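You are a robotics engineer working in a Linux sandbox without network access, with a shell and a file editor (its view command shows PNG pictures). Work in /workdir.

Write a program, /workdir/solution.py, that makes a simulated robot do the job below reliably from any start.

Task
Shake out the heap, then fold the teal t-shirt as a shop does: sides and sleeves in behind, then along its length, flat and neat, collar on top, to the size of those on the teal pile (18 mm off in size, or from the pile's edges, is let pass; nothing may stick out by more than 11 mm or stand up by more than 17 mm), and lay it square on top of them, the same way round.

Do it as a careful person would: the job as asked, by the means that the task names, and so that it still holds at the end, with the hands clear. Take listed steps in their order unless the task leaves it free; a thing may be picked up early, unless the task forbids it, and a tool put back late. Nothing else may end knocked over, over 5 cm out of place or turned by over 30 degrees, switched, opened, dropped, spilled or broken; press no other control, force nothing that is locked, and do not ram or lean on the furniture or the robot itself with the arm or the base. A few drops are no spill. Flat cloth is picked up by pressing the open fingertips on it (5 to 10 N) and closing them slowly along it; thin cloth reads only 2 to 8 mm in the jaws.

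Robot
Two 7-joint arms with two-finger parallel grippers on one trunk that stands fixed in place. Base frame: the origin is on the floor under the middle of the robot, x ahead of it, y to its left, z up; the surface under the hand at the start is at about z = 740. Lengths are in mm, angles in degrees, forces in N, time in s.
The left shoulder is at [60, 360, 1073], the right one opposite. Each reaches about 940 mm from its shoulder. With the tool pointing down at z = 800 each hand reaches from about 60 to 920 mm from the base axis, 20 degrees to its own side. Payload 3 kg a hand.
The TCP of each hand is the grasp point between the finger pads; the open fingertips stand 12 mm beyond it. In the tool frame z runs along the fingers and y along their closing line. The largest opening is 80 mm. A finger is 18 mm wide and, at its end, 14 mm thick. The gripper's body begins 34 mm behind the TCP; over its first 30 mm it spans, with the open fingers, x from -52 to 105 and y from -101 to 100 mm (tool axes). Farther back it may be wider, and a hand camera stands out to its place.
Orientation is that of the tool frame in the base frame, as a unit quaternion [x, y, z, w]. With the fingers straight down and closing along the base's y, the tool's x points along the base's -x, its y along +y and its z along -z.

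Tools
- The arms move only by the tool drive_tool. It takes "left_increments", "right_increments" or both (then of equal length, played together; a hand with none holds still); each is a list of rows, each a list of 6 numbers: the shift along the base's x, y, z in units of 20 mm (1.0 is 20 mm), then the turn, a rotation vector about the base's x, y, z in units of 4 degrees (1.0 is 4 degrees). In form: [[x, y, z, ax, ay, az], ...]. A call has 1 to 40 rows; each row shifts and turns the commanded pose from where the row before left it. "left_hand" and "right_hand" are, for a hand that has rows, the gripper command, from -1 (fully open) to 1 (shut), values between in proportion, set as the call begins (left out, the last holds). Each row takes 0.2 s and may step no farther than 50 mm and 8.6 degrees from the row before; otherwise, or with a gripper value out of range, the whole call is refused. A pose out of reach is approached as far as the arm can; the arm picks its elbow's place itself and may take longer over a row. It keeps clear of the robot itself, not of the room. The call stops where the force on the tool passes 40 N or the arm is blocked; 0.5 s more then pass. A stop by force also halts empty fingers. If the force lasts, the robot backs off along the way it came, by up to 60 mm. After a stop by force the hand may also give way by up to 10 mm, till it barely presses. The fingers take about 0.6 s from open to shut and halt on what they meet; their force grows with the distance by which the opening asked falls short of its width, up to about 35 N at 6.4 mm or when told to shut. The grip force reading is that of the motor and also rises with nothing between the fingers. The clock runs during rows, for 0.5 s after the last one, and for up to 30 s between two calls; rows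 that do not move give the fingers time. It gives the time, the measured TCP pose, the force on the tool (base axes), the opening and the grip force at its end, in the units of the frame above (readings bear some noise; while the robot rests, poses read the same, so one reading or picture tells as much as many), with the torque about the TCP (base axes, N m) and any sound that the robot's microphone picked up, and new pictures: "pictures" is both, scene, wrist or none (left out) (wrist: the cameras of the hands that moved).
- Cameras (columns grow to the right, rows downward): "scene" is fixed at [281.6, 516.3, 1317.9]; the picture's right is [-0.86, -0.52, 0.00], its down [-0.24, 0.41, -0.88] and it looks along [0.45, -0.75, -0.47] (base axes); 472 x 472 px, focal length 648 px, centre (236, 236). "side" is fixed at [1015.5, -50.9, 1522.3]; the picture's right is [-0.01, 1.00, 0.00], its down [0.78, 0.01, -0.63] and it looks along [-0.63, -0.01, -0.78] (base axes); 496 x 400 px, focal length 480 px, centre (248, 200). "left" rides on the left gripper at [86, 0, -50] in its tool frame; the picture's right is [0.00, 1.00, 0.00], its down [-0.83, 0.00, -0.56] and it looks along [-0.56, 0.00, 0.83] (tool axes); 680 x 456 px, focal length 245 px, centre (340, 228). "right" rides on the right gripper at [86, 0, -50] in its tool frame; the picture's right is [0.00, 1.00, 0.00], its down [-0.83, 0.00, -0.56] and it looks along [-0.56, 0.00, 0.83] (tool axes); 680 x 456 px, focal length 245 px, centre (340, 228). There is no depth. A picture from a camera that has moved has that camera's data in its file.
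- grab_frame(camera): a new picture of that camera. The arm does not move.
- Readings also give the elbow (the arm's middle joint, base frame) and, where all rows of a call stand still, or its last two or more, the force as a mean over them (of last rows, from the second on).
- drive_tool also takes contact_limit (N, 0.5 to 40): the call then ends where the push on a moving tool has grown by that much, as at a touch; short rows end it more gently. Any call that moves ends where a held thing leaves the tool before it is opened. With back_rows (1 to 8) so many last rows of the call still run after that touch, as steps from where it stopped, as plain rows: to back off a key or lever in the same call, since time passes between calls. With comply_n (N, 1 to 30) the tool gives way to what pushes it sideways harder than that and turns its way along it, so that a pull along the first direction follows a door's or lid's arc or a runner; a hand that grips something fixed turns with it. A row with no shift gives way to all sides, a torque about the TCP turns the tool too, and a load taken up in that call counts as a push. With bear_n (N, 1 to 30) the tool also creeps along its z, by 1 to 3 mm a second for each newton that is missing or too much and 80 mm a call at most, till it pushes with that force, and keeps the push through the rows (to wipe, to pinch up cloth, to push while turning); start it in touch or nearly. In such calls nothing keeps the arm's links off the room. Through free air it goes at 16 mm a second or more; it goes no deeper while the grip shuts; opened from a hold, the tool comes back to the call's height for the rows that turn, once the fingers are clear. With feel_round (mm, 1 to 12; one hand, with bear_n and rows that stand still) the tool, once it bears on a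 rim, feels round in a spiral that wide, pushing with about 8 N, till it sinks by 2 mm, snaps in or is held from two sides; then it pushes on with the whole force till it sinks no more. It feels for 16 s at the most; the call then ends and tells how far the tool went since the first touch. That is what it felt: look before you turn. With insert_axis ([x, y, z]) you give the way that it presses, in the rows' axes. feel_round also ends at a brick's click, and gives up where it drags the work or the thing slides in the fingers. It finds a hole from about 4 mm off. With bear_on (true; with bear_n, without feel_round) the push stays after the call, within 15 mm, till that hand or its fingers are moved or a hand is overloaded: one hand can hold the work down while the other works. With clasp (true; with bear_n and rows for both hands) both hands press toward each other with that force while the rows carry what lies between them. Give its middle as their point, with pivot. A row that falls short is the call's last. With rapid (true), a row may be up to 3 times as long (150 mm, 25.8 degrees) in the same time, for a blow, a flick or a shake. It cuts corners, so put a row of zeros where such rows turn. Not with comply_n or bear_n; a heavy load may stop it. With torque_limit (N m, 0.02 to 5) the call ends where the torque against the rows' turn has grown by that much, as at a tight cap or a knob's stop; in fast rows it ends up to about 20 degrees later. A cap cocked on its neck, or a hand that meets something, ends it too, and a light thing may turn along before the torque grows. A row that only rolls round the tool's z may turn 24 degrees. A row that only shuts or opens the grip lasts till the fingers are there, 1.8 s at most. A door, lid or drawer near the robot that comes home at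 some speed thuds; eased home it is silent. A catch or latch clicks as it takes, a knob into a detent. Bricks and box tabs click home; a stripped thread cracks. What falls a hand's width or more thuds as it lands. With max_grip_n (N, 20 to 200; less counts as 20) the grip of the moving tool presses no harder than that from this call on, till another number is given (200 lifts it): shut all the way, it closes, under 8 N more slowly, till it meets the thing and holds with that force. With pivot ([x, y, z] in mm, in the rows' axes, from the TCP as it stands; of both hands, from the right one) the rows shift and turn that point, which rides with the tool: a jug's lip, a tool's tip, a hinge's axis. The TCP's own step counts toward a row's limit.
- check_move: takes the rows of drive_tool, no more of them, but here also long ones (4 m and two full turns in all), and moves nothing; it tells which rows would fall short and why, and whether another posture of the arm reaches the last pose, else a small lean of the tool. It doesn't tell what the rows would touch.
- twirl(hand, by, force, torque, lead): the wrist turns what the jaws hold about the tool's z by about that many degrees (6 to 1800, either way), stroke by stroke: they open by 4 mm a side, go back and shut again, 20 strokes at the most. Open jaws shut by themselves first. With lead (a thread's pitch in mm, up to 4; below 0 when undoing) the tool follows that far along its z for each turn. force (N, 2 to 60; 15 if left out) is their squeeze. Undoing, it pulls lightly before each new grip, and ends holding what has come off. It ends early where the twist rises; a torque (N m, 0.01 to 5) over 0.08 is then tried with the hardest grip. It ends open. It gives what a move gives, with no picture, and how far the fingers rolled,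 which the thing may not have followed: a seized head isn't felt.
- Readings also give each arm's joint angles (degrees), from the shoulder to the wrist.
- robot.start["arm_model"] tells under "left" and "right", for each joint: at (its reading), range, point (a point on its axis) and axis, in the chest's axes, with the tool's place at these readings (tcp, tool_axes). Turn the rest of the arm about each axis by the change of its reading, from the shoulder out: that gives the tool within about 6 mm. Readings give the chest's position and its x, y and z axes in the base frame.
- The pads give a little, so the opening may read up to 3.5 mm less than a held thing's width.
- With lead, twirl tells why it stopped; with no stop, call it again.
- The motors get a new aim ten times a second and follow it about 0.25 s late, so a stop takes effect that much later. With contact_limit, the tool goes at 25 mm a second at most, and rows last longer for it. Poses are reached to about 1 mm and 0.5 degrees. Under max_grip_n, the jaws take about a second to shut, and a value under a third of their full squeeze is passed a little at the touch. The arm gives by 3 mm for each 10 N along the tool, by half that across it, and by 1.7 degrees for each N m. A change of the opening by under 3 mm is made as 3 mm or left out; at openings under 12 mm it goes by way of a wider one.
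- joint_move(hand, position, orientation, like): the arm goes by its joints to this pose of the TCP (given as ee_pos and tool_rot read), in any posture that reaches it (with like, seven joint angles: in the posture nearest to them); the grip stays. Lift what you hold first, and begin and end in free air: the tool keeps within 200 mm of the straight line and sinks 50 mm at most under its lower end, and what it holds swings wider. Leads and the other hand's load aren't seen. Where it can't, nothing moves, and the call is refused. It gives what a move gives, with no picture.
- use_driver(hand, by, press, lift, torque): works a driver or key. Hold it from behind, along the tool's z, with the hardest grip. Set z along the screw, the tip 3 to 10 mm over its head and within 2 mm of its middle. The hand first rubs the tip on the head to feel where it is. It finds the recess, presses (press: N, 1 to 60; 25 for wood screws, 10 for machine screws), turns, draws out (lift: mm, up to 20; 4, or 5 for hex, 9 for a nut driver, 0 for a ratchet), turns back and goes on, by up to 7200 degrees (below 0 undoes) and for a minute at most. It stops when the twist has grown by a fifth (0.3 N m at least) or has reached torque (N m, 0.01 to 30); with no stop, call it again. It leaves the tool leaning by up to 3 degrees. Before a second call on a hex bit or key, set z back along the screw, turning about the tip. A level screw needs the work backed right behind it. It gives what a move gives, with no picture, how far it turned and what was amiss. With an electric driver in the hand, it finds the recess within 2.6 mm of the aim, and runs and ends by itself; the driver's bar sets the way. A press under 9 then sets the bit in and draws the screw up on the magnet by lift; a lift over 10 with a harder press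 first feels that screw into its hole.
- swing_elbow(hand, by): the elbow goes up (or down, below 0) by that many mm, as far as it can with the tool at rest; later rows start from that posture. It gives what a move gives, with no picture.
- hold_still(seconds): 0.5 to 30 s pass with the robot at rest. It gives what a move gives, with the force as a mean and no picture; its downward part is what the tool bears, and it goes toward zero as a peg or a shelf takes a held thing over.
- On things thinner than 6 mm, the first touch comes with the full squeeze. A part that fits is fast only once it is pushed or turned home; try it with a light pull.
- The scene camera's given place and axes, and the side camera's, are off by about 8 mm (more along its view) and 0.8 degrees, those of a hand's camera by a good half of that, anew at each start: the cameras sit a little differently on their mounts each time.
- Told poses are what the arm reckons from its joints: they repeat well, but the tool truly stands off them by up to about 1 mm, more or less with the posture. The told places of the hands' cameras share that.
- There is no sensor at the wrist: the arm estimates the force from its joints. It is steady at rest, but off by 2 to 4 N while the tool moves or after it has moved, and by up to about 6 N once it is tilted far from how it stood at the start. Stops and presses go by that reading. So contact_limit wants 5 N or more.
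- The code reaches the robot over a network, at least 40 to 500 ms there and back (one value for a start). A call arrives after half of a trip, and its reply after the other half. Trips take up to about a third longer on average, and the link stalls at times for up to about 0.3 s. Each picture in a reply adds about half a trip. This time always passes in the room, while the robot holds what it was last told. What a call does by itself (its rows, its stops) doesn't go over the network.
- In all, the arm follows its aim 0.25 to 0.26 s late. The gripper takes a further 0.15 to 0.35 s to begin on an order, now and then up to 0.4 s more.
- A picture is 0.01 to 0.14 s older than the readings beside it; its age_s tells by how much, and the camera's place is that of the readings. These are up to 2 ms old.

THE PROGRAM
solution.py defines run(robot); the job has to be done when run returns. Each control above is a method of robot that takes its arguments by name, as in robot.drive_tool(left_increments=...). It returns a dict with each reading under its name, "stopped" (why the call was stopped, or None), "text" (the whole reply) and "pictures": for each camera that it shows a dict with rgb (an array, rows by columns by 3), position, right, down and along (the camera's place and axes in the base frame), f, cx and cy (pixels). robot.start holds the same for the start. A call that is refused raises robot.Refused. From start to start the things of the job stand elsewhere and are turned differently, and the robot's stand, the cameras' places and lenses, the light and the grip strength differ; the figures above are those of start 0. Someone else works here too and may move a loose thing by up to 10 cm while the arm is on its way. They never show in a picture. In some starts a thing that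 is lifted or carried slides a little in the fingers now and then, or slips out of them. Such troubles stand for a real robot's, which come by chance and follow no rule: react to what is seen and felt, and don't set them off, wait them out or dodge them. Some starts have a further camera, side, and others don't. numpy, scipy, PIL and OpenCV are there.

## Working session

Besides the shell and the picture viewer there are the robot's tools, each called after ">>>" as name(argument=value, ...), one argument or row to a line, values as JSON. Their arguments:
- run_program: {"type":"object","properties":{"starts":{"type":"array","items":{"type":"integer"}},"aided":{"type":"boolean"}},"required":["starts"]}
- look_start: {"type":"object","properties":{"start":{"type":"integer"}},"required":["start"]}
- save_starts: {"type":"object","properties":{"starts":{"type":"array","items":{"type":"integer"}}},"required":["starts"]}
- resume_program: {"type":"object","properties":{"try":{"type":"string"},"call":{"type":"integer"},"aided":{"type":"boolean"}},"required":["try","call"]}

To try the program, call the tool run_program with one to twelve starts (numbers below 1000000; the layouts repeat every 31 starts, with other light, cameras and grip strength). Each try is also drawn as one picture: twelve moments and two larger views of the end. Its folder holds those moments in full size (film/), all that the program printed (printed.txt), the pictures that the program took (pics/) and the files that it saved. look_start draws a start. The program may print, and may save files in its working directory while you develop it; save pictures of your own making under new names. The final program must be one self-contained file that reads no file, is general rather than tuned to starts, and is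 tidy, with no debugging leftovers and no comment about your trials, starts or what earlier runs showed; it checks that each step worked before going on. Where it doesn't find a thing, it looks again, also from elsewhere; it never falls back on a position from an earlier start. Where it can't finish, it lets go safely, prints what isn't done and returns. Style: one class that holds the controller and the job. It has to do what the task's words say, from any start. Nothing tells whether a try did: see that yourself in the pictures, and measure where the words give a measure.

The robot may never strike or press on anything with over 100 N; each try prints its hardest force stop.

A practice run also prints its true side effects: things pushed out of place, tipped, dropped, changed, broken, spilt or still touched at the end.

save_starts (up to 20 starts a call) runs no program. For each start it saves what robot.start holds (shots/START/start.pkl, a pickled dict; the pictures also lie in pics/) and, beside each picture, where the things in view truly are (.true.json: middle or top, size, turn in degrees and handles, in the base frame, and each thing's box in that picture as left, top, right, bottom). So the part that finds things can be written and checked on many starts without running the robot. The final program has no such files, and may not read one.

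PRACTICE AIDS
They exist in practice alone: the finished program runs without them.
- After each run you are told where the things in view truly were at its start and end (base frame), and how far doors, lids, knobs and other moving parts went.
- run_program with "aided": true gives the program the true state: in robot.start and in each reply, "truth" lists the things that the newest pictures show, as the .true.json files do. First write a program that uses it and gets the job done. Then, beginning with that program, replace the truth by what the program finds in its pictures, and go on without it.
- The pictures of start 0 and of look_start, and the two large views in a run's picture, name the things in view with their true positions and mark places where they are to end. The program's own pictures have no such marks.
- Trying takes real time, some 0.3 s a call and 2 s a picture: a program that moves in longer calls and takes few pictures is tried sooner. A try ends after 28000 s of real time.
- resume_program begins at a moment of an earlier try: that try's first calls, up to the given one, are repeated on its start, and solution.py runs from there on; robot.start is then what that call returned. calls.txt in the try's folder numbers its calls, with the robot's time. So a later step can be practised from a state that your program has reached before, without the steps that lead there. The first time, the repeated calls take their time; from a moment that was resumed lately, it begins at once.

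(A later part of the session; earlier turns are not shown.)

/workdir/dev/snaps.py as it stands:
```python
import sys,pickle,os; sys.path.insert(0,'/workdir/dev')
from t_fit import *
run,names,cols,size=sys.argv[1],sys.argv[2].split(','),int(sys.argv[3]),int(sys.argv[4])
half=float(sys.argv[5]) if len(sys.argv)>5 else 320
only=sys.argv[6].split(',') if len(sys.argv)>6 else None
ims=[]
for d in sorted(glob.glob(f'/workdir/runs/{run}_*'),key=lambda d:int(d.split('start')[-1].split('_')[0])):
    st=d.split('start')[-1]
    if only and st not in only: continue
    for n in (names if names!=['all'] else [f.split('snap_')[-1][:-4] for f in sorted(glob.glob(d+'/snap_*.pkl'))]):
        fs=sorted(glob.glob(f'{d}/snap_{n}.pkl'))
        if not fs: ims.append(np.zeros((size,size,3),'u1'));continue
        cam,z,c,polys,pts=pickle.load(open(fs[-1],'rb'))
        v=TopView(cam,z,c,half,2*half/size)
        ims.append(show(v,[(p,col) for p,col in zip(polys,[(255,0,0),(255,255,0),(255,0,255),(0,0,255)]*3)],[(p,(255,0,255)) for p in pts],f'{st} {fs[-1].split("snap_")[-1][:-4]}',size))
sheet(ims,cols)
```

>>> run_program(
  starts=[131,162,193,224,153,184,215,246,97,116,128,145],
  aided=true,
)

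```text
start 131: the program ran to its end; ended at 255 s after 120 calls; force stops 20, the hardest at 40 N; side effects: class shirt on the floor; picture: runs/048_start131/film.png
truly, at the start (base frame, mm): teal t-shirt middle [707.0, -8.0, 770.0], its own corners (two of the hem, then the upper outer ends) [[645.0, 42.0, 742.0], [685.0, -30.0, 745.0], [661.0, -82.0, 741.0], [693.0, 96.0, 741.0]], the middle of its top edge [787.0, -71.0, 749.0], 18% lying open; folded teal t-shirt middle [526.0, -219.0, 771.0], turned -138.0 degrees; folded teal t-shirt middle [533.0, -225.0, 750.0], turned -140.0 degrees
truly, at the end (base frame, mm): teal t-shirt middle [525.0, 64.0, 28.0], its own corners (two of the hem, then the upper outer ends) [[452.0, 57.0, 4.0], [465.0, 18.0, 2.0], [558.0, 111.0, 1.0], [529.0, 86.0, 8.0]], the middle of its top edge [608.0, 68.0, 2.0], 19% lying open; folded teal t-shirt middle [519.0, -229.0, 771.0], turned -137.0 degrees; folded teal t-shirt middle [527.0, -233.0, 750.0], turned -140.0 degrees
Setback: the cloth lies out of reach.
Setback: the shirt is not where it was laid.
Setback: the shirt is not in sight on the table.
Setback: a pinch came up empty.
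Not done: the shirt does not lie folded on the pile.

start 162: the program ran to its end; ended at 323 s after 140 calls; force stops 29, the hardest at 40 N; side effects: none; picture: runs/048_start162/film.png
truly, at the start (base frame, mm): teal t-shirt middle [707.0, -8.0, 770.0], its own corners (two of the hem, then the upper outer ends) [[645.0, 42.0, 742.0], [685.0, -30.0, 745.0], [661.0, -81.0, 741.0], [693.0, 96.0, 741.0]], the middle of its top edge [787.0, -71.0, 749.0], 18% lying open; folded teal t-shirt middle [526.0, -219.0, 771.0], turned -138.0 degrees; folded teal t-shirt middle [533.0, -225.0, 750.0], turned -140.0 degrees
truly, at the end (base frame, mm): teal t-shirt middle [660.0, 169.0, 735.0], its own corners (two of the hem, then the upper outer ends) [[780.0, 163.0, 743.0], [841.0, 319.0, 759.0], [673.0, 41.0, 764.0], [608.0, 181.0, 610.0]], the middle of its top edge [602.0, 122.0, 742.0], 35% lying open; folded teal t-shirt middle [519.0, -230.0, 771.0], turned -137.0 degrees; folded teal t-shirt middle [528.0, -233.0, 750.0], turned -140.0 degrees
Setback: the hands did not hold a sleeve and the hem.
Setback: the hands did not hold a sleeve and the hem.
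Setback: the hands did not hold a sleeve and the hem.
Setback: the shirt's tail is not in sight.
Not done: the shirt does not lie folded on the pile.

start 193: the program ran to its end; ended at 231 s after 113 calls; force stops 13, the hardest at 40 N; side effects: class shirt on the floor; picture: runs/048_start193/film.png
truly, at the start (base frame, mm): teal t-shirt middle [707.0, -8.0, 770.0], its own corners (two of the hem, then the upper outer ends) [[645.0, 42.0, 742.0], [685.0, -30.0, 745.0], [661.0, -82.0, 741.0], [693.0, 96.0, 741.0]], the middle of its top edge [787.0, -71.0, 749.0], 18% lying open; folded teal t-shirt middle [526.0, -219.0, 771.0], turned -138.0 degrees; folded teal t-shirt middle [533.0, -225.0, 750.0], turned -140.0 degrees
truly, at the end (base frame, mm): teal t-shirt middle [505.0, 153.0, 21.0], its own corners (two of the hem, then the upper outer ends) [[434.0, -31.0, 2.0], [380.0, 94.0, 2.0], [570.0, 283.0, 1.0], [511.0, 137.0, 4.0]], the middle of its top edge [578.0, 294.0, 25.0], 26% lying open; folded teal t-shirt middle [503.0, -246.0, 771.0], turned -138.0 degrees; folded teal t-shirt middle [510.0, -252.0, 750.0], turned -140.0 degrees
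Setback: the first side did not fold in cleanly.
Setback: the shirt is not where it was laid.
Setback: the shirt is not in sight on the table.
Setback: a pinch came up empty.
Not done: the shirt does not lie folded on the pile.

start 224: the program ran to its end; ended at 270 s after 121 calls; force stops 22, the hardest at 40 N; side effects: class shirt on the floor; picture: runs/048_start224/film.png
truly, at the start (base frame, mm): teal t-shirt middle [707.0, -8.0, 770.0], its own corners (two of the hem, then the upper outer ends) [[645.0, 42.0, 742.0], [685.0, -30.0, 745.0], [661.0, -82.0, 741.0], [693.0, 96.0, 741.0]], the middle of its top edge [787.0, -71.0, 749.0], 18% lying open; folded teal t-shirt middle [526.0, -219.0, 771.0], turned -138.0 degrees; folded teal t-shirt middle [533.0, -225.0, 750.0], turned -140.0 degrees
truly, at the end (base frame, mm): teal t-shirt middle [464.0, 79.0, 50.0], its own corners (two of the hem, then the upper outer ends) [[425.0, 50.0, 2.0], [522.0, 135.0, 2.0], [562.0, 94.0, 39.0], [390.0, 80.0, 1.0]], the middle of its top edge [417.0, 20.0, 65.0], 13% lying open; folded teal t-shirt middle [520.0, -228.0, 771.0], turned -137.0 degrees; folded teal t-shirt middle [528.0, -232.0, 750.0], turned -139.0 degrees
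Setback: the first side did not fold in cleanly.
Setback: the shirt is not where it was laid.
Setback: the shirt is not in sight on the table.
Setback: a pinch came up empty.
Not done: the shirt does not lie folded on the pile.

start 153: the program ran to its end; ended at 297 s after 134 calls; force stops 14, the hardest at 40 N; side effects: none; picture: runs/048_start153/film.png
truly, at the start (base frame, mm): teal t-shirt middle [687.0, 64.0, 770.0], its own corners (two of the hem, then the upper outer ends) [[649.0, 135.0, 742.0], [658.0, 52.0, 745.0], [616.0, 14.0, 741.0], [714.0, 165.0, 741.0]], the middle of its top edge [736.0, -25.0, 749.0], 18% lying open; folded teal t-shirt middle [557.0, -167.0, 771.0], turned -140.0 degrees; folded teal t-shirt middle [562.0, -175.0, 750.0], turned -143.0 degrees
truly, at the end (base frame, mm): teal t-shirt middle [709.0, 164.0, 749.0], its own corners (two of the hem, then the upper outer ends) [[830.0, 437.0, 743.0], [853.0, 152.0, 750.0], [476.0, 63.0, 748.0], [902.0, 74.0, 741.0]], the middle of its top edge [630.0, 5.0, 742.0], 52% lying open; folded teal t-shirt middle [544.0, -182.0, 771.0], turned -140.0 degrees; folded teal t-shirt middle [550.0, -189.0, 750.0], turned -143.0 degrees
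Setback: the cloth lies out of reach.
Setback: the hands did not hold a sleeve and the hem.
Setback: the hands did not hold a sleeve and the hem.
Setback: the hands did not hold a sleeve and the hem.
Not done: the shirt does not lie folded on the pile.

start 184: the program ran to its end; ended at 421 s after 198 calls; force stops 20, the hardest at 40 N; side effects: none; picture: runs/048_start184/film.png
truly, at the start (base frame, mm): teal t-shirt middle [687.0, 64.0, 770.0], its own corners (two of the hem, then the upper outer ends) [[649.0, 135.0, 742.0], [658.0, 52.0, 745.0], [616.0, 14.0, 741.0], [714.0, 165.0, 741.0]], the middle of its top edge [736.0, -25.0, 749.0], 18% lying open; folded teal t-shirt middle [557.0, -167.0, 771.0], turned -140.0 degrees; folded teal t-shirt middle [562.0, -175.0, 750.0], turned -143.0 degrees
truly, at the end (base frame, mm): teal t-shirt middle [729.0, 205.0, 746.0], its own corners (two of the hem, then the upper outer ends) [[819.0, 218.0, 763.0], [777.0, 425.0, 761.0], [958.0, 165.0, 742.0], [481.0, 75.0, 745.0]], the middle of its top edge [740.0, 8.0, 742.0], 64% lying open; folded teal t-shirt middle [548.0, -182.0, 771.0], turned -140.0 degrees; folded teal t-shirt middle [554.0, -188.0, 750.0], turned -142.0 degrees
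Setback: the strip lies out of reach.
Setback: the hands did not hold a sleeve and the hem.
Setback: the strip lies out of reach.
Setback: the hands did not hold a sleeve and the hem.
Not done: the shirt does not lie folded on the pile.

start 215: the program ran to its end; ended at 258 s after 120 calls; force stops 3, the hardest at 40 N; side effects: none; picture: runs/048_start215/film.png
truly, at the start (base frame, mm): teal t-shirt middle [687.0, 64.0, 770.0], its own corners (two of the hem, then the upper outer ends) [[649.0, 135.0, 742.0], [658.0, 52.0, 745.0], [616.0, 14.0, 741.0], [714.0, 165.0, 741.0]], the middle of its top edge [736.0, -25.0, 749.0], 18% lying open; folded teal t-shirt middle [557.0, -167.0, 771.0], turned -140.0 degrees; folded teal t-shirt middle [562.0, -175.0, 750.0], turned -143.0 degrees
truly, at the end (base frame, mm): teal t-shirt middle [724.0, 141.0, 741.0], its own corners (two of the hem, then the upper outer ends) [[572.0, 126.0, 752.0], [728.0, -129.0, 763.0], [835.0, 187.0, 747.0], [637.0, 298.0, 642.0]], the middle of its top edge [846.0, 314.0, 742.0], 68% lying open; folded teal t-shirt middle [535.0, -191.0, 771.0], turned -140.0 degrees; folded teal t-shirt middle [540.0, -198.0, 750.0], turned -143.0 degrees
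Setback: the hands did not hold a sleeve and the hem.
Setback: the hands did not hold a sleeve and the hem.
Setback: the hands did not hold a sleeve and the hem.
Setback: the shirt does not lie flat.
Not done: the shirt does not lie folded on the pile.

start 246: the program ran to its end; ended at 446 s after 202 calls; force stops 15, the hardest at 40 N; side effects: none; picture: runs/048_start246/film.png
truly, at the start (base frame, mm): teal t-shirt middle [687.0, 64.0, 770.0], its own corners (two of the hem, then the upper outer ends) [[649.0, 135.0, 742.0], [658.0, 53.0, 745.0], [616.0, 15.0, 741.0], [714.0, 165.0, 741.0]], the middle of its top edge [736.0, -25.0, 749.0], 18% lying open; folded teal t-shirt middle [557.0, -167.0, 771.0], turned -140.0 degrees; folded teal t-shirt middle [562.0, -174.0, 750.0], turned -143.0 degrees
truly, at the end (base frame, mm): teal t-shirt middle [518.0, -187.0, 795.0], its own corners (two of the hem, then the upper outer ends) [[645.0, -254.0, 786.0], [494.0, -290.0, 792.0], [547.0, -230.0, 806.0], [534.0, -248.0, 799.0]], the middle of its top edge [583.0, -282.0, 791.0], 26% lying open; folded teal t-shirt middle [536.0, -190.0, 771.0], turned -139.0 degrees; folded teal t-shirt middle [542.0, -196.0, 750.0], turned -142.0 degrees
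Setback: the cloth lies out of reach.
Setback: the cloth lies out of reach.
Setback: the hands did not hold a sleeve and the hem.

start 97: the program ran to its end; ended at 373 s after 163 calls; force stops 1, the hardest at 40 N; side effects: none; picture: runs/048_start97/film.png
truly, at the start (base frame, mm): teal t-shirt middle [600.0, 162.0, 770.0], its own corners (two of the hem, then the upper outer ends) [[521.0, 149.0, 742.0], [601.0, 131.0, 745.0], [623.0, 79.0, 741.0], [513.0, 221.0, 741.0]], the middle of its top edge [700.0, 179.0, 749.0], 18% lying open; folded teal t-shirt middle [524.0, -158.0, 771.0], turned -89.0 degrees; folded teal t-shirt middle [532.0, -153.0, 750.0], turned -91.0 degrees
truly, at the end (base frame, mm): teal t-shirt middle [508.0, -164.0, 795.0], its own corners (two of the hem, then the upper outer ends) [[603.0, -115.0, 783.0], [608.0, -263.0, 783.0], [544.0, -131.0, 799.0], [530.0, -196.0, 799.0]], the middle of its top edge [637.0, -155.0, 784.0], 27% lying open; folded teal t-shirt middle [524.0, -158.0, 771.0], turned -89.0 degrees; folded teal t-shirt middle [532.0, -153.0, 750.0], turned -91.0 degrees
Setback: the cloth slipped out of a hand.

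start 116: the program ran to its end; ended at 378 s after 144 calls; force stops 1, the hardest at 40 N; side effects: none; picture: runs/048_start116/film.png
truly, at the start (base frame, mm): teal t-shirt middle [601.0, -4.0, 770.0], its own corners (two of the hem, then the upper outer ends) [[528.0, 28.0, 742.0], [586.0, -31.0, 745.0], [576.0, -87.0, 741.0], [561.0, 93.0, 741.0]], the middle of its top edge [695.0, -45.0, 749.0], 18% lying open; folded teal t-shirt middle [595.0, -264.0, 771.0], turned -92.0 degrees; folded teal t-shirt middle [604.0, -262.0, 750.0], turned -95.0 degrees
truly, at the end (base frame, mm): teal t-shirt middle [595.0, 144.0, 747.0], its own corners (two of the hem, then the upper outer ends) [[475.0, 408.0, 746.0], [654.0, 208.0, 741.0], [448.0, -106.0, 750.0], [808.0, 263.0, 744.0]], the middle of its top edge [709.0, -6.0, 742.0], 64% lying open; folded teal t-shirt middle [595.0, -264.0, 771.0], turned -92.0 degrees; folded teal t-shirt middle [604.0, -262.0, 750.0], turned -95.0 degrees
Setback: the cloth slipped out of a hand.
Setback: the hands did not hold a sleeve and the hem.
Setback: the hands did not hold a sleeve and the hem.
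Setback: the hands did not hold a sleeve and the hem.
Not done: the shirt does not lie folded on the pile.

start 128: the program ran to its end; ended at 612 s after 235 calls; force stops 1, the hardest at 40 N; side effects: none; picture: runs/048_start128/film.png
truly, at the start (base frame, mm): teal t-shirt middle [600.0, 162.0, 770.0], its own corners (two of the hem, then the upper outer ends) [[521.0, 149.0, 742.0], [601.0, 131.0, 745.0], [623.0, 79.0, 741.0], [513.0, 221.0, 741.0]], the middle of its top edge [700.0, 179.0, 749.0], 18% lying open; folded teal t-shirt middle [524.0, -158.0, 771.0], turned -89.0 degrees; folded teal t-shirt middle [532.0, -153.0, 750.0], turned -91.0 degrees
truly, at the end (base frame, mm): teal t-shirt middle [507.0, -155.0, 795.0], its own corners (two of the hem, then the upper outer ends) [[628.0, -88.0, 783.0], [609.0, -167.0, 801.0], [549.0, -128.0, 801.0], [533.0, -171.0, 802.0]], the middle of its top edge [622.0, -158.0, 797.0], 26% lying open; folded teal t-shirt middle [524.0, -158.0, 771.0], turned -89.0 degrees; folded teal t-shirt middle [532.0, -153.0, 750.0], turned -91.0 degrees
Setback: forced.
Setback: the hands did not hold a sleeve and the hem.
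Setback: the hands did not hold a sleeve and the hem.

start 145: the program ran to its end; ended at 434 s after 167 calls; force stops 2, the hardest at 40 N; side effects: none; picture: runs/048_start145/film.png
truly, at the start (base frame, mm): teal t-shirt middle [573.0, 7.0, 770.0], its own corners (two of the hem, then the upper outer ends) [[500.0, 40.0, 742.0], [558.0, -20.0, 745.0], [547.0, -75.0, 741.0], [533.0, 104.0, 741.0]], the middle of its top edge [667.0, -34.0, 749.0], 18% lying open; folded teal t-shirt middle [559.0, -295.0, 771.0], turned -91.0 degrees; folded teal t-shirt middle [568.0, -292.0, 750.0], turned -93.0 degrees
truly, at the end (base frame, mm): teal t-shirt middle [545.0, 93.0, 750.0], its own corners (two of the hem, then the upper outer ends) [[617.0, 204.0, 744.0], [451.0, 319.0, 741.0], [747.0, 167.0, 748.0], [435.0, -136.0, 751.0]], the middle of its top edge [632.0, -46.0, 752.0], 53% lying open; folded teal t-shirt middle [559.0, -294.0, 771.0], turned -91.0 degrees; folded teal t-shirt middle [568.0, -292.0, 750.0], turned -93.0 degrees
Setback: forced.
Setback: the hands did not hold a sleeve and the hem.
Setback: the hands did not hold a sleeve and the hem.
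Setback: the hands did not hold a sleeve and the hem.
Not done: the shirt does not lie folded on the pile.
```

```bash
cd /workdir; for s in 131 162 193 224 153 184 215 246; do echo == $s; grep 'PRINT\|^fit\|STACK\|^PILE\|leant\|POSE' runs/048_start$s/log.txt | cut -c1-170 | head -40; done
```

```text
== 131
PILE True (array([ 525.4, -219.4,  -50. ]), [226, 201]) drawn [0, 0] [([526, -219], -138.0), ([533, -225], -140.0)]
PILE True (array([ 522.5, -221. ,  -49.4]), [223, 200]) drawn [0, 0] [([524, -222], -138.0), ([531, -228], -140.0)]
fit diag 1.0 [921, 148, -185] True
fit flat 0.52 [833, 285, 242] True
fit one 0.93 [869, 277, 224] True
PRINT Setback: the cloth lies out of reach.
PILE True (array([ 523.4, -220.1,  -50.5]), [223, 202]) drawn [-3, -2] [([524, -222], -138.0), ([531, -228], -140.0)]
PILE True (array([ 521. , -223.5,  -49.4]), [223, 200]) drawn [-3, -2] [([523, -224], -138.0), ([530, -230], -140.0)]
PRINT Setback: the shirt is not where it was laid.
PILE True (array([ 521.2, -223.4,  -49.3]), [223, 200]) drawn [-5, -5] [([523, -224], -138.0), ([530, -230], -140.0)]
PILE True (array([ 518.2, -227.4,  -48.9]), [223, 200]) drawn [-5, -5] [([519, -229], -137.0), ([527, -233], -140.0)]
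PRINT Setback: the shirt is not in sight on the table.
PRINT Setback: a pinch came up empty.
PRINT Not done: the shirt does not lie folded on the pile.
== 162
PILE True (array([ 525.3, -221.1,  -50. ]), [229, 203]) drawn [0, 0] [([526, -219], -138.0), ([533, -225], -140.0)]
PILE True (array([ 522.5, -224.1,  -49.4]), [225, 203]) drawn [0, 0] [([524, -223], -138.0), ([531, -228], -140.0)]
fit diag 0.41 [800, 353, -172] True
PRINT Setback: the hands did not hold a sleeve and the hem.
PILE True (array([ 522.3, -224.1,  -49.5]), [225, 202]) drawn [-3, -3] [([524, -223], -138.0), ([531, -228], -140.0)]
PILE True (array([ 521.4, -225.5,  -49.5]), [225, 203]) drawn [-3, -3] [([522, -225], -138.0), ([530, -229], -140.0)]
fit diag 0.47 [974, 138, -211] True
PRINT Setback: the hands did not hold a sleeve and the hem.
PILE True (array([ 521.6, -225.6,  -49.5]), [225, 202]) drawn [-4, -4] [([522, -225], -138.0), ([530, -229], -140.0)]
PILE True (array([ 520.3, -226.9,  -49.4]), [225, 202]) drawn [-4, -4] [([521, -226], -138.0), ([529, -230], -140.0)]
fit diag 0.77 [891, 116, -189] False
PRINT Setback: the hands did not hold a sleeve and the hem.
PILE True (array([ 520. , -226.9,  -49.4]), [225, 202]) drawn [-5, -6] [([521, -226], -138.0), ([529, -230], -140.0)]
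PILE True (array([ 518.6, -230.4,  -49.4]), [225, 203]) drawn [-5, -6] [([519, -230], -137.0), ([528, -233], -140.0)]
PRINT Setback: the shirt's tail is not in sight.
PRINT Not done: the shirt does not lie folded on the pile.
== 193
PILE True (array([ 525.9, -219.8,  -50. ]), [227, 202]) drawn [0, 0] [([526, -219], -138.0), ([533, -225], -140.0)]
PILE True (array([ 523.1, -222.6,  -49.3]), [224, 201]) drawn [0, 0] [([524, -223], -138.0), ([531, -228], -140.0)]
fit diag 1.0 [923, 180, -182] True
fit flat 0.64 [842, 290, 240] True
fit one 0.91 [881, 276, 225] True
PRINT Setback: the first side did not fold in cleanly.
PILE True (array([ 524. , -222.2,  -49.3]), [224, 202]) drawn [-3, -3] [([524, -223], -138.0), ([531, -228], -140.0)]
PILE True (array([ 523. , -224.2,  -49.2]), [224, 201]) drawn [-3, -3] [([523, -224], -138.0), ([530, -230], -140.0)]
PRINT Setback: the shirt is not where it was laid.
PILE True (array([ 522.7, -223.7,  -49.1]), [224, 201]) drawn [-4, -5] [([523, -224], -138.0), ([530, -230], -140.0)]
PILE True (array([ 502.1, -245.9,  -49.4]), [224, 201]) drawn [-4, -5] [([503, -246], -138.0), ([510, -252], -140.0)]
PRINT Setback: the shirt is not in sight on the table.
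PRINT Setback: a pinch came up empty.
PRINT Not done: the shirt does not lie folded on the pile.
== 224
PILE True (array([ 524.3, -219.6,  -49.9]), [226, 200]) drawn [0, 0] [([526, -219], -138.0), ([533, -225], -140.0)]
PILE True (array([ 521.7, -221.2,  -49.5]), [223, 199]) drawn [0, 0] [([524, -222], -138.0), ([531, -228], -140.0)]
fit diag 1.0 [925, 187, -182] True
fit flat 0.68 [836, 292, 241] True
fit one 0.88 [867, 281, 226] True
PRINT Setback: the first side did not fold in cleanly.
PILE True (array([ 521.3, -221.2,  -48.6]), [223, 199]) drawn [-3, -2] [([524, -223], -137.0), ([531, -228], -140.0)]
PILE True (array([ 519.8, -224.6,  -48.6]), [223, 200]) drawn [-3, -2] [([522, -225], -137.0), ([529, -230], -140.0)]
PRINT Setback: the shirt is not where it was laid.
PILE True (array([ 519.6, -224.4,  -48.3]), [223, 199]) drawn [-4, -5] [([522, -225], -137.0), ([529, -230], -140.0)]
PILE True (array([ 518. , -226.8,  -48.5]), [223, 199]) drawn [-4, -5] [([520, -228], -137.0), ([528, -232], -139.0)]
PRINT Setback: the shirt is not in sight on the table.
PRINT Setback: a pinch came up empty.
PRINT Not done: the shirt does not lie folded on the pile.
== 153
PILE True (array([ 557.5, -169.5,  -52.3]), [227, 199]) drawn [0, 0] [([557, -167], -140.0), ([562, -175], -143.0)]
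PILE True (array([ 551.6, -173.3,  -51.8]), [223, 199]) drawn [0, 0] [([552, -173], -140.0), ([558, -180], -143.0)]
fit diag 1.0 [967, 221, -182] True
PRINT Setback: the cloth lies out of reach.
PILE True (array([ 551.5, -173.3,  -51.8]), [223, 199]) drawn [-6, -4] [([552, -173], -140.0), ([558, -180], -143.0)]
PILE True (array([ 547.7, -177.9,  -51.4]), [223, 200]) drawn [-6, -4] [([548, -177], -140.0), ([554, -184], -143.0)]
fit diag 1.0 [948, 227, -174] False
PRINT Setback: the hands did not hold a sleeve and the hem.
PILE True (array([ 547.7, -177.9,  -51.5]), [223, 199]) drawn [-10, -8] [([548, -177], -140.0), ([554, -184], -143.0)]
PILE True (array([ 546. , -180.7,  -51.8]), [223, 200]) drawn [-10, -8] [([546, -180], -140.0), ([552, -186], -143.0)]
fit diag 0.46 [709, 272, -165] True
PRINT Setback: the hands did not hold a sleeve and the hem.
PILE True (array([ 546.2, -180.3,  -51.7]), [223, 200]) drawn [-11, -11] [([546, -180], -140.0), ([552, -186], -143.0)]
PILE True (array([ 544.2, -183.2,  -51.4]), [223, 200]) drawn [-11, -11] [([544, -182], -140.0), ([550, -189], -143.0)]
fit diag 0.44 [716, 248, -184] True
PRINT Setback: the hands did not hold a sleeve and the hem.
PRINT Not done: the shirt does not lie folded on the pile.
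== 184
PILE True (array([ 556.4, -169.1,  -52.6]), [227, 199]) drawn [0, 0] [([557, -167], -140.0), ([562, -175], -143.0)]
PILE True (array([ 553.1, -170.6,  -52. ]), [223, 200]) drawn [0, 0] [([555, -170], -140.0), ([560, -178], -143.0)]
fit diag 1.0 [958, 234, -181] True
fit flat 0.5 [858, 352, 239] True
fit one 0.99 [871, 358, 225] True
PILE True (array([ 553.4, -171. ,  -52.4]), [223, 200]) drawn [-3, -1] [([555, -170], -140.0), ([560, -178], -143.0)]
fit two 0.9 [868, 353, 225] True
PRINT Setback: the strip lies out of reach.
PILE True (array([ 553.4, -170.4,  -52.5]), [223, 200]) drawn [-3, -1] [([555, -170], -140.0), ([560, -178], -143.0)]
PILE True (array([ 550.6, -174.2,  -52. ]), [223, 200]) drawn [-3, -1] [([552, -174], -140.0), ([558, -181], -143.0)]
fit diag 0.46 [1023, 184, -210] False
PRINT Setback: the hands did not hold a sleeve and the hem.
PILE True (array([ 550.6, -174.1,  -51.8]), [223, 200]) drawn [-6, -5] [([552, -174], -140.0), ([558, -181], -143.0)]
PILE True (array([ 548.8, -175.9,  -51.8]), [223, 200]) drawn [-6, -5] [([551, -176], -140.0), ([556, -182], -143.0)]
fit diag 0.99 [916, 205, -185] True
fit flat 0.56 [868, 336, 238] True
fit one 0.99 [869, 354, 226] True
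PILE True (array([ 548.9, -176.9,  -51.6]), [223, 200]) drawn [-8, -7] [([550, -176], -140.0), ([556, -183], -142.0)]
fit two 0.93 [869, 350, 225] True
PRINT Setback: the strip lies out of reach.
PILE True (array([ 548.7, -176.7,  -51.6]), [223, 200]) drawn [-8, -7] [([550, -176], -140.0), ([556, -183], -142.0)]
PILE True (array([ 546.8, -179.7,  -51.6]), [223, 201]) drawn [-8, -7] [([548, -179], -140.0), ([555, -185], -142.0)]
fit diag 0.46 [1014, 179, -208] False
PRINT Setback: the hands did not hold a sleeve and the hem.
PRINT Not done: the shirt does not lie folded on the pile.
== 215
PILE True (array([ 556.3, -167.6,  -52.6]), [227, 199]) drawn [0, 0] [([557, -167], -140.0), ([562, -175], -143.0)]
PILE True (array([ 551.9, -170.1,  -52. ]), [223, 199]) drawn [0, 0] [([554, -171], -140.0), ([560, -178], -143.0)]
fit diag 0.56 [876, 469, -170] True
PRINT Setback: the hands did not hold a sleeve and the hem.
PILE True (array([ 552.2, -170.2,  -52. ]), [223, 199]) drawn [-4, -3] [([554, -171], -140.0), ([560, -178], -143.0)]
PILE True (array([ 532.5, -189.9,  -51.7]), [223, 200]) drawn [-4, -3] [([535, -191], -140.0), ([540, -198], -143.0)]
fit diag 0.56 [744, 196, -205] False
PRINT Setback: the hands did not hold a sleeve and the hem.
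PILE True (array([ 532.3, -190.2,  -51.8]), [223, 200]) drawn [-24, -22] [([535, -191], -140.0), ([540, -198], -143.0)]
fit diag 0.55 [920, 304, -180] False
PRINT Setback: the hands did not hold a sleeve and the hem.
PILE True (array([ 532.3, -189.2,  -51.6]), [223, 199]) drawn [-24, -22] [([535, -191], -140.0), ([540, -198], -143.0)]
fit diag 1.0 [928, 206, -185] True
fit flat 0.28 [958, -83, 141] True
PRINT Setback: the shirt does not lie flat.
PRINT Not done: the shirt does not lie folded on the pile.
== 246
PILE True (array([ 556.4, -168.4,  -52.6]), [227, 199]) drawn [0, 0] [([557, -167], -140.0), ([562, -174], -143.0)]
PILE True (array([ 549.6, -174.6,  -51.9]), [224, 200]) drawn [0, 0] [([551, -174], -140.0), ([556, -181], -143.0)]
fit diag 1.0 [966, 222, -182] True
PRINT Setback: the cloth lies out of reach.
PILE True (array([ 549.3, -174.1,  -51.8]), [224, 200]) drawn [-7, -6] [([551, -174], -140.0), ([556, -181], -143.0)]
PILE True (array([ 546.8, -177.3,  -51.7]), [224, 200]) drawn [-7, -6] [([548, -177], -140.0), ([554, -184], -143.0)]
fit diag 1.0 [951, 212, -178] False
PRINT Setback: the cloth lies out of reach.
PILE True (array([ 546.6, -177.5,  -51.7]), [224, 200]) drawn [-9, -9] [([548, -177], -140.0), ([554, -184], -143.0)]
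PILE True (array([ 535.9, -189. ,  -51.9]), [224, 201]) drawn [-9, -9] [([538, -189], -140.0), ([543, -196], -143.0)]
fit diag 1.0 [933, 197, -178] True
PRINT Setback: the hands did not hold a sleeve and the hem.
PILE True (array([ 536.3, -188.8,  -51.8]), [224, 200]) drawn [-20, -21] [([538, -189], -140.0), ([543, -196], -143.0)]
PILE True (array([ 534.2, -191.5,  -51.7]), [224, 200]) drawn [-20, -21] [([536, -191], -140.0), ([542, -198], -143.0)]
fit diag 1.0 [925, 200, -179] False
fit flat 0.5 [842, 377, 237] False
fit flat 0.52 [867, 331, 235] True
fit one 1.0 [852, 346, 224] True
PILE True (array([ 534.1, -191.4,  -51.9]), [224, 201]) drawn [-22, -24] [([536, -191], -140.0), ([542, -198], -143.0)]
fit two 0.94 [843, 352, 227] True
   joints ([-10, 39, 19, 118, -26, 27, -14], [320, 377, 1270]) ([-24, -15, 18, 142, 6, 52, -140], [64, -334, 1398]) 0 0 POSE [626, 245, 752, -43, 0, 0]
   joints ([-33, 40, 38, 127, -16, 12, -33], [301, 457, 1271]) ([31, 80, 18, 42, -48, 47, -111], [325, -170, 1052]) 225 78 POSE [735, 139, 753, 172, 26, -4]
STACK [-123, -113] [115, 101] print [[-37, -8]]
```

```bash
cd /workdir; python3 dev/snaps.py 048 all 8 240 480 131,162,193,224,153,215
```

```text
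(no output)
```

View /tmp/m.png

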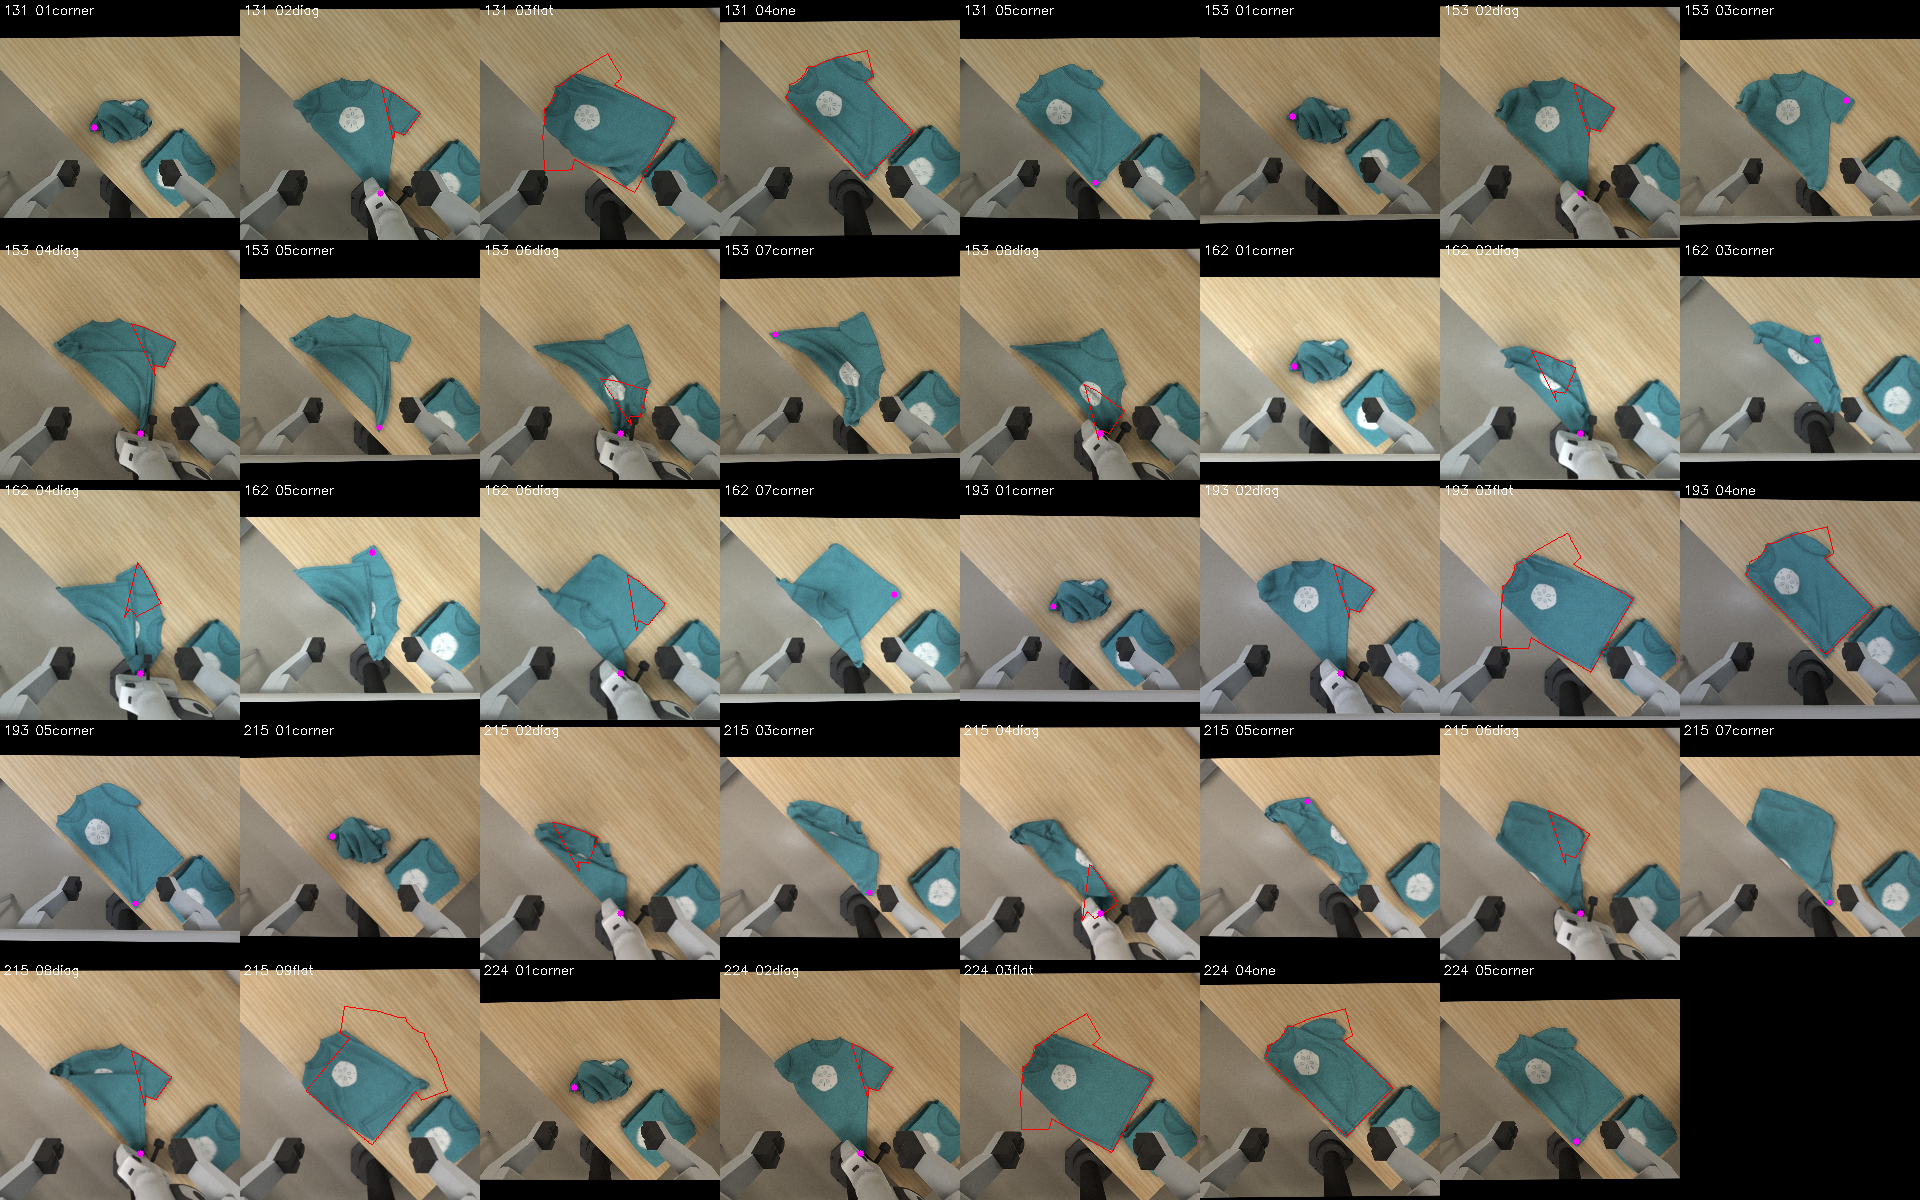

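```bash
cd /workdir; grep -v '^      [CT]' runs/048_start131/log.txt | sed -n 6,40p | cut -c1-260; echo; grep -v '^      [CT]' runs/048_start131/log.txt | grep -n -B22 -A12 'not where it was laid' | cut -c1-200
```

```text
PILE True (array([ 525.4, -219.4,  -50. ]), [226, 201]) drawn [0, 0] [([526, -219], -138.0), ([533, -225], -140.0)]
pile [ 525.42262061 -219.38289385  -49.98784334] [226.31265568 201.05551153] edge [210, -210, -45] work [917, 298, -128] strip [886, 305, -135] lane [602, -79, 61] end [34, 34, 45] depth 135
#6 slide_pile/make_room r4 t=13.2 (2.0/1) r:[515, -208, 843] F[0, 1, 1] w79.9
#7 slide_pile/make_room r3 t=14.6 (1.4/1) r:[516, -207, 800] F[2, 0, 2] w79.9
#8 shove/slide_pile r6 t=16.7 (2.1/2) r:[516, -206, 790] F[0, 0, 5] w79.9
     ! stopped in row 6 (right hand): the force on the tool passed its limit at 40 N (the readings are from after the stop); the commanded pose is now the measured one
#9 shove/slide_pile r3 t=18.1 (1.4/3) r:[516, -207, 788] F[-6, 1, 20] w79.9
#10 shove/slide_pile r7 t=19.3 (1.2/2) r:[513, -210, 789] F[-2, 0, 7] w79.9
     ! stopped in row 3 (right hand): the force on the tool passed its limit at 40 N (the readings are from after the stop); the commanded pose is now the measured one
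#11 shove/slide_pile r7 t=20.9 (1.6/3) r:[504, -219, 790] F[0, 1, 5] w79.9
     ! stopped in row 5 (right hand): the force on the tool passed its limit at 40 N (the readings are from after the stop); the commanded pose is now the measured one
#12 shove/slide_pile r5 t=22.8 (1.9/4) r:[490, -232, 789] F[-1, 1, 7] w79.9
     ! stopped in row 5 (right hand): the force on the tool passed its limit at 40 N (the readings are from after the stop); the commanded pose is now the measured one
#13 shove/slide_pile r2 t=24.0 (1.2/2) r:[489, -234, 787] F[-3, 6, 23] w79.9
#14 slide_pile/make_room r3 t=25.4 (1.4/2) r:[487, -237, 869] F[0, 1, 0] w79.9
#15 look/look r4 t=27.0 (1.6/2) l:[500, 400, 1020] F[0, 1, -2] w79.9 r:[451, -219, 1121] F[0, 0, 2] w79.9
PILE True (array([ 522.5, -221. ,  -49.4]), [223, 200]) drawn [0, 0] [([524, -222], -138.0), ([531, -228], -140.0)]
pile [ 522.53133194 -220.95110137  -49.40198063] [223.39409986 199.69538671] edge [210, -210, -45] work [895, 276, -128] strip [864, 283, -135] lane [584, -85, 58] end [34, 34, 45] depth 135
#16 look/look r6 t=29.5 (2.5/2) l:[635, 3, 1052] F[-1, 1, 0] w79.9 r:[500, -400, 1019] F[0, 1, 2] w79.9
#17 pinch/pinch r9 t=32.5 (3.0/2) l:[679, 104, 780] F[0, 2, 0] w79.9
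#18 pinch/pinch r2 t=33.7 (1.2/3) l:[679, 103, 756] F[-1, 2, 0] w79.9
#19 pinch/pinch r1 t=39.5 (5.8/35) l:[680, 103, 754] F[-2, 0, 7] w5.9
#20 take_tail/shake_out r10 t=42.5 (3.0/31) l:[573, -102, 1313] F[0, 1, -1] w4.0
#21 shake/take_tail r4 t=45.8 (3.3/23) l:[573, -102, 1314] F[-2, 2, -2] w3.6
#22 take_tail/shake_out r18 t=50.2 (4.4/33) l:[887, 411, 798] F[0, 0, 0] w3.6
#23 look/look r6 t=52.3 (2.1/15) r:[588, 37, 981] F[-1, 0, 2] w79.9
#24 pinch/pinch r6 t=54.5 (2.2/16) r:[620, 39, 778] F[1, 1, 1] w43.9
#25 pinch/pinch r2 t=55.7 (1.2/9) r:[621, 40, 756] F[0, 0, 6] w43.9
#26 pinch/pinch r1 t=58.1 (2.4/21) r:[621, 40, 756] F[1, 2, 6] w4.6
#27 lay_diagonal/shake_out r8 t=60.5 (2.4/21) l:[905, 297, 1178] F[-1, 0, 0] w3.6 r:[560, -52, 1179] F[2, 3, 0] w4.6
#28 shake/lay_diagonal r4 t=63.4 (2.9/23) l:[906, 295, 1177] F[-2, -1, 0] w3.6 r:[560, -52, 1179] F[1, 1, 2] w4.6
#29 lay_diagonal/shake_out r21 t=68.5 (5.1/43) l:[788, 391, 760] F[-1, 2, -1] w3.6 r:[454, 54, 762] F[0, 1, 2] w4.3
#30 let_go/lay_diagonal r1 t=70.9 (2.4/18) l:[789, 391, 761] F[-1, 2, -2] w70.3
#31 let_go/lay_diagonal r2 t=72.1 (1.2/9) l:[788, 391, 850] F[0, 0, 0] w70.3
#32 look/look r7 t=74.3 (2.2/17) l:[674, 139, 1171] F[0, 0, -1] w79.9

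94-#69 look/look r5 t=151.8 (2.4/4) l:[500, 401, 1019] F[-1, 2, -1] w79.9 r:[449, -220, 1120] F[-2, 1, 2] w79.9
95-PILE True (array([ 521. , -223.5,  -49.4]), [223, 200]) drawn [-3, -2] [([523, -224], -138.0), ([530, -230], -140.0)]
96-pile [ 520.96750331 -223.51308957  -49.44582854] [223.26525527 199.77475018] edge [210, -210, -45] work [893, 274, -128] strip [862, 281, -135] lane [583, -85, 58] end [34, 34, 45] depth 135
97-#70 look/look r5 t=154.8 (3.0/3) l:[651, 75, 1051] F[0, 0, -1] w79.9 r:[501, -399, 1019] F[-1, 0, 1] w79.9
98-#71 pinch/pinch r7 t=157.4 (2.6/2) l:[473, 10, 779] F[0, 2, 0] w79.9
99-#72 pinch/pinch r2 t=158.7 (1.3/3) l:[474, 10, 754] F[0, 2, 0] w79.9
100-#73 pinch/pinch r1 t=160.7 (2.0/11) l:[475, 11, 752] F[0, 2, 0] w5.3
101-     ! stopped in row 1 (left hand): the force on the tool passed its limit at 40 N (the readings are from after the stop); the commanded pose is now the measured one
102-#74 pinch/pinch r1 t=161.7 (1.0/7) l:[475, 11, 752] F[0, 2, 0] w5.3
103-#75 take_tail/shake_out r10 t=164.8 (3.1/26) l:[571, -103, 1315] F[-1, 1, -1] w5.0
104-#76 shake/take_tail r4 t=168.5 (3.7/26) l:[571, -103, 1315] F[-1, 2, -2] w5.0
105-#77 take_tail/shake_out r18 t=172.9 (4.4/43) l:[888, 408, 800] F[0, 0, 0] w5.0
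106-#78 look/look r6 t=175.0 (2.1/28) r:[587, 39, 981] F[-2, -1, 2] w79.9
107-#79 pinch/pinch r6 t=178.0 (3.0/30) r:[724, 45, 778] F[0, 1, 2] w43.9
108-#80 pinch/pinch r2 t=179.2 (1.2/10) r:[725, 46, 757] F[-2, 0, 7] w43.9
109-#81 pinch/pinch r1 t=181.0 (1.8/16) r:[725, 46, 757] F[0, 4, 7] w4.0
110-#82 lay_diagonal/shake_out r9 t=183.6 (2.6/26) l:[877, 266, 1179] F[-3, -1, 0] w5.0 r:[559, -55, 1177] F[2, 4, 1] w4.0
111-#83 shake/lay_diagonal r4 t=186.0 (2.4/23) l:[877, 265, 1181] F[-3, -1, -1] w5.0 r:[559, -55, 1180] F[3, 3, 2] w4.0
112-#84 lay_diagonal/shake_out r21 t=191.1 (5.1/44) l:[760, 363, 762] F[-1, 1, 0] w5.0 r:[452, 51, 761] F[0, 2, 3] w4.0
113-#85 let_go/lay_diagonal r1 t=193.0 (1.9/21) l:[760, 362, 763] F[-1, 1, -1] w69.6
114-#86 let_go/lay_diagonal r2 t=194.2 (1.2/10) l:[760, 362, 852] F[0, 2, -2] w69.6
115-#87 look/look r6 t=196.3 (2.1/25) l:[673, 137, 1172] F[0, -1, 0] w79.5
116:PRINT Setback: the shirt is not where it was laid.
117-#88 let_go/put_down r1 t=198.0 (1.7/24) l:[673, 138, 1172] F[0, -1, 0] w69.6 r:[452, 51, 761] F[0, 1, 2] w70.3
118-#89 let_go/put_down r3 t=199.3 (1.3/9) l:[674, 138, 1272] F[0, -1, -1] w69.6 r:[452, 51, 861] F[0, 1, 2] w70.3
119-#90 withdraw/put_down r3 t=200.9 (1.6/2) l:[738, 162, 1312] F[-1, 0, 0] w69.6
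120-#91 swing/withdraw joint_move 
121-#92 swing/withdraw joint_move 
122-#93 look/look r4 t=207.6 (1.7/2) l:[499, 400, 1020] F[0, 2, -1] w79.5 r:[445, -223, 1122] F[-3, 0, 2] w79.9
123-PILE True (array([ 521.2, -223.4,  -49.3]), [223, 200]) drawn [-5, -5] [([523, -224], -138.0), ([530, -230], -140.0)]
124-pile [ 521.18484407 -223.37546334  -49.27842907] [223.41102081 199.91335242] edge [210, -210, -45] work [912, 293, -128] strip [880, 300, -135] lane [597, -81, 60] end [34, 34, 45] depth 135
125-#94 slide_pile/make_room r4 t=209.7 (2.1/2) r:[511, -212, 843] F[1, 2, 2] w79.9
126-#95 slide_pile/make_room r3 t=211.2 (1.5/1) r:[511, -212, 799] F[0, 2, 1] w79.9
127-#96 shove/slide_pile r6 t=213.2 (2.0/4) r:[511, -212, 790] F[1, 1, 4] w79.9
128-     ! stopped in row 6 (right hand): the force on the tool passed its limit at 40 N (the readings are from after the stop); the commanded pose is now the measured one
```

```bash
cd /workdir; python3 dev/snaps.py 048 all 8 240 420 97,116,128,145
```

```text
(no output)
```

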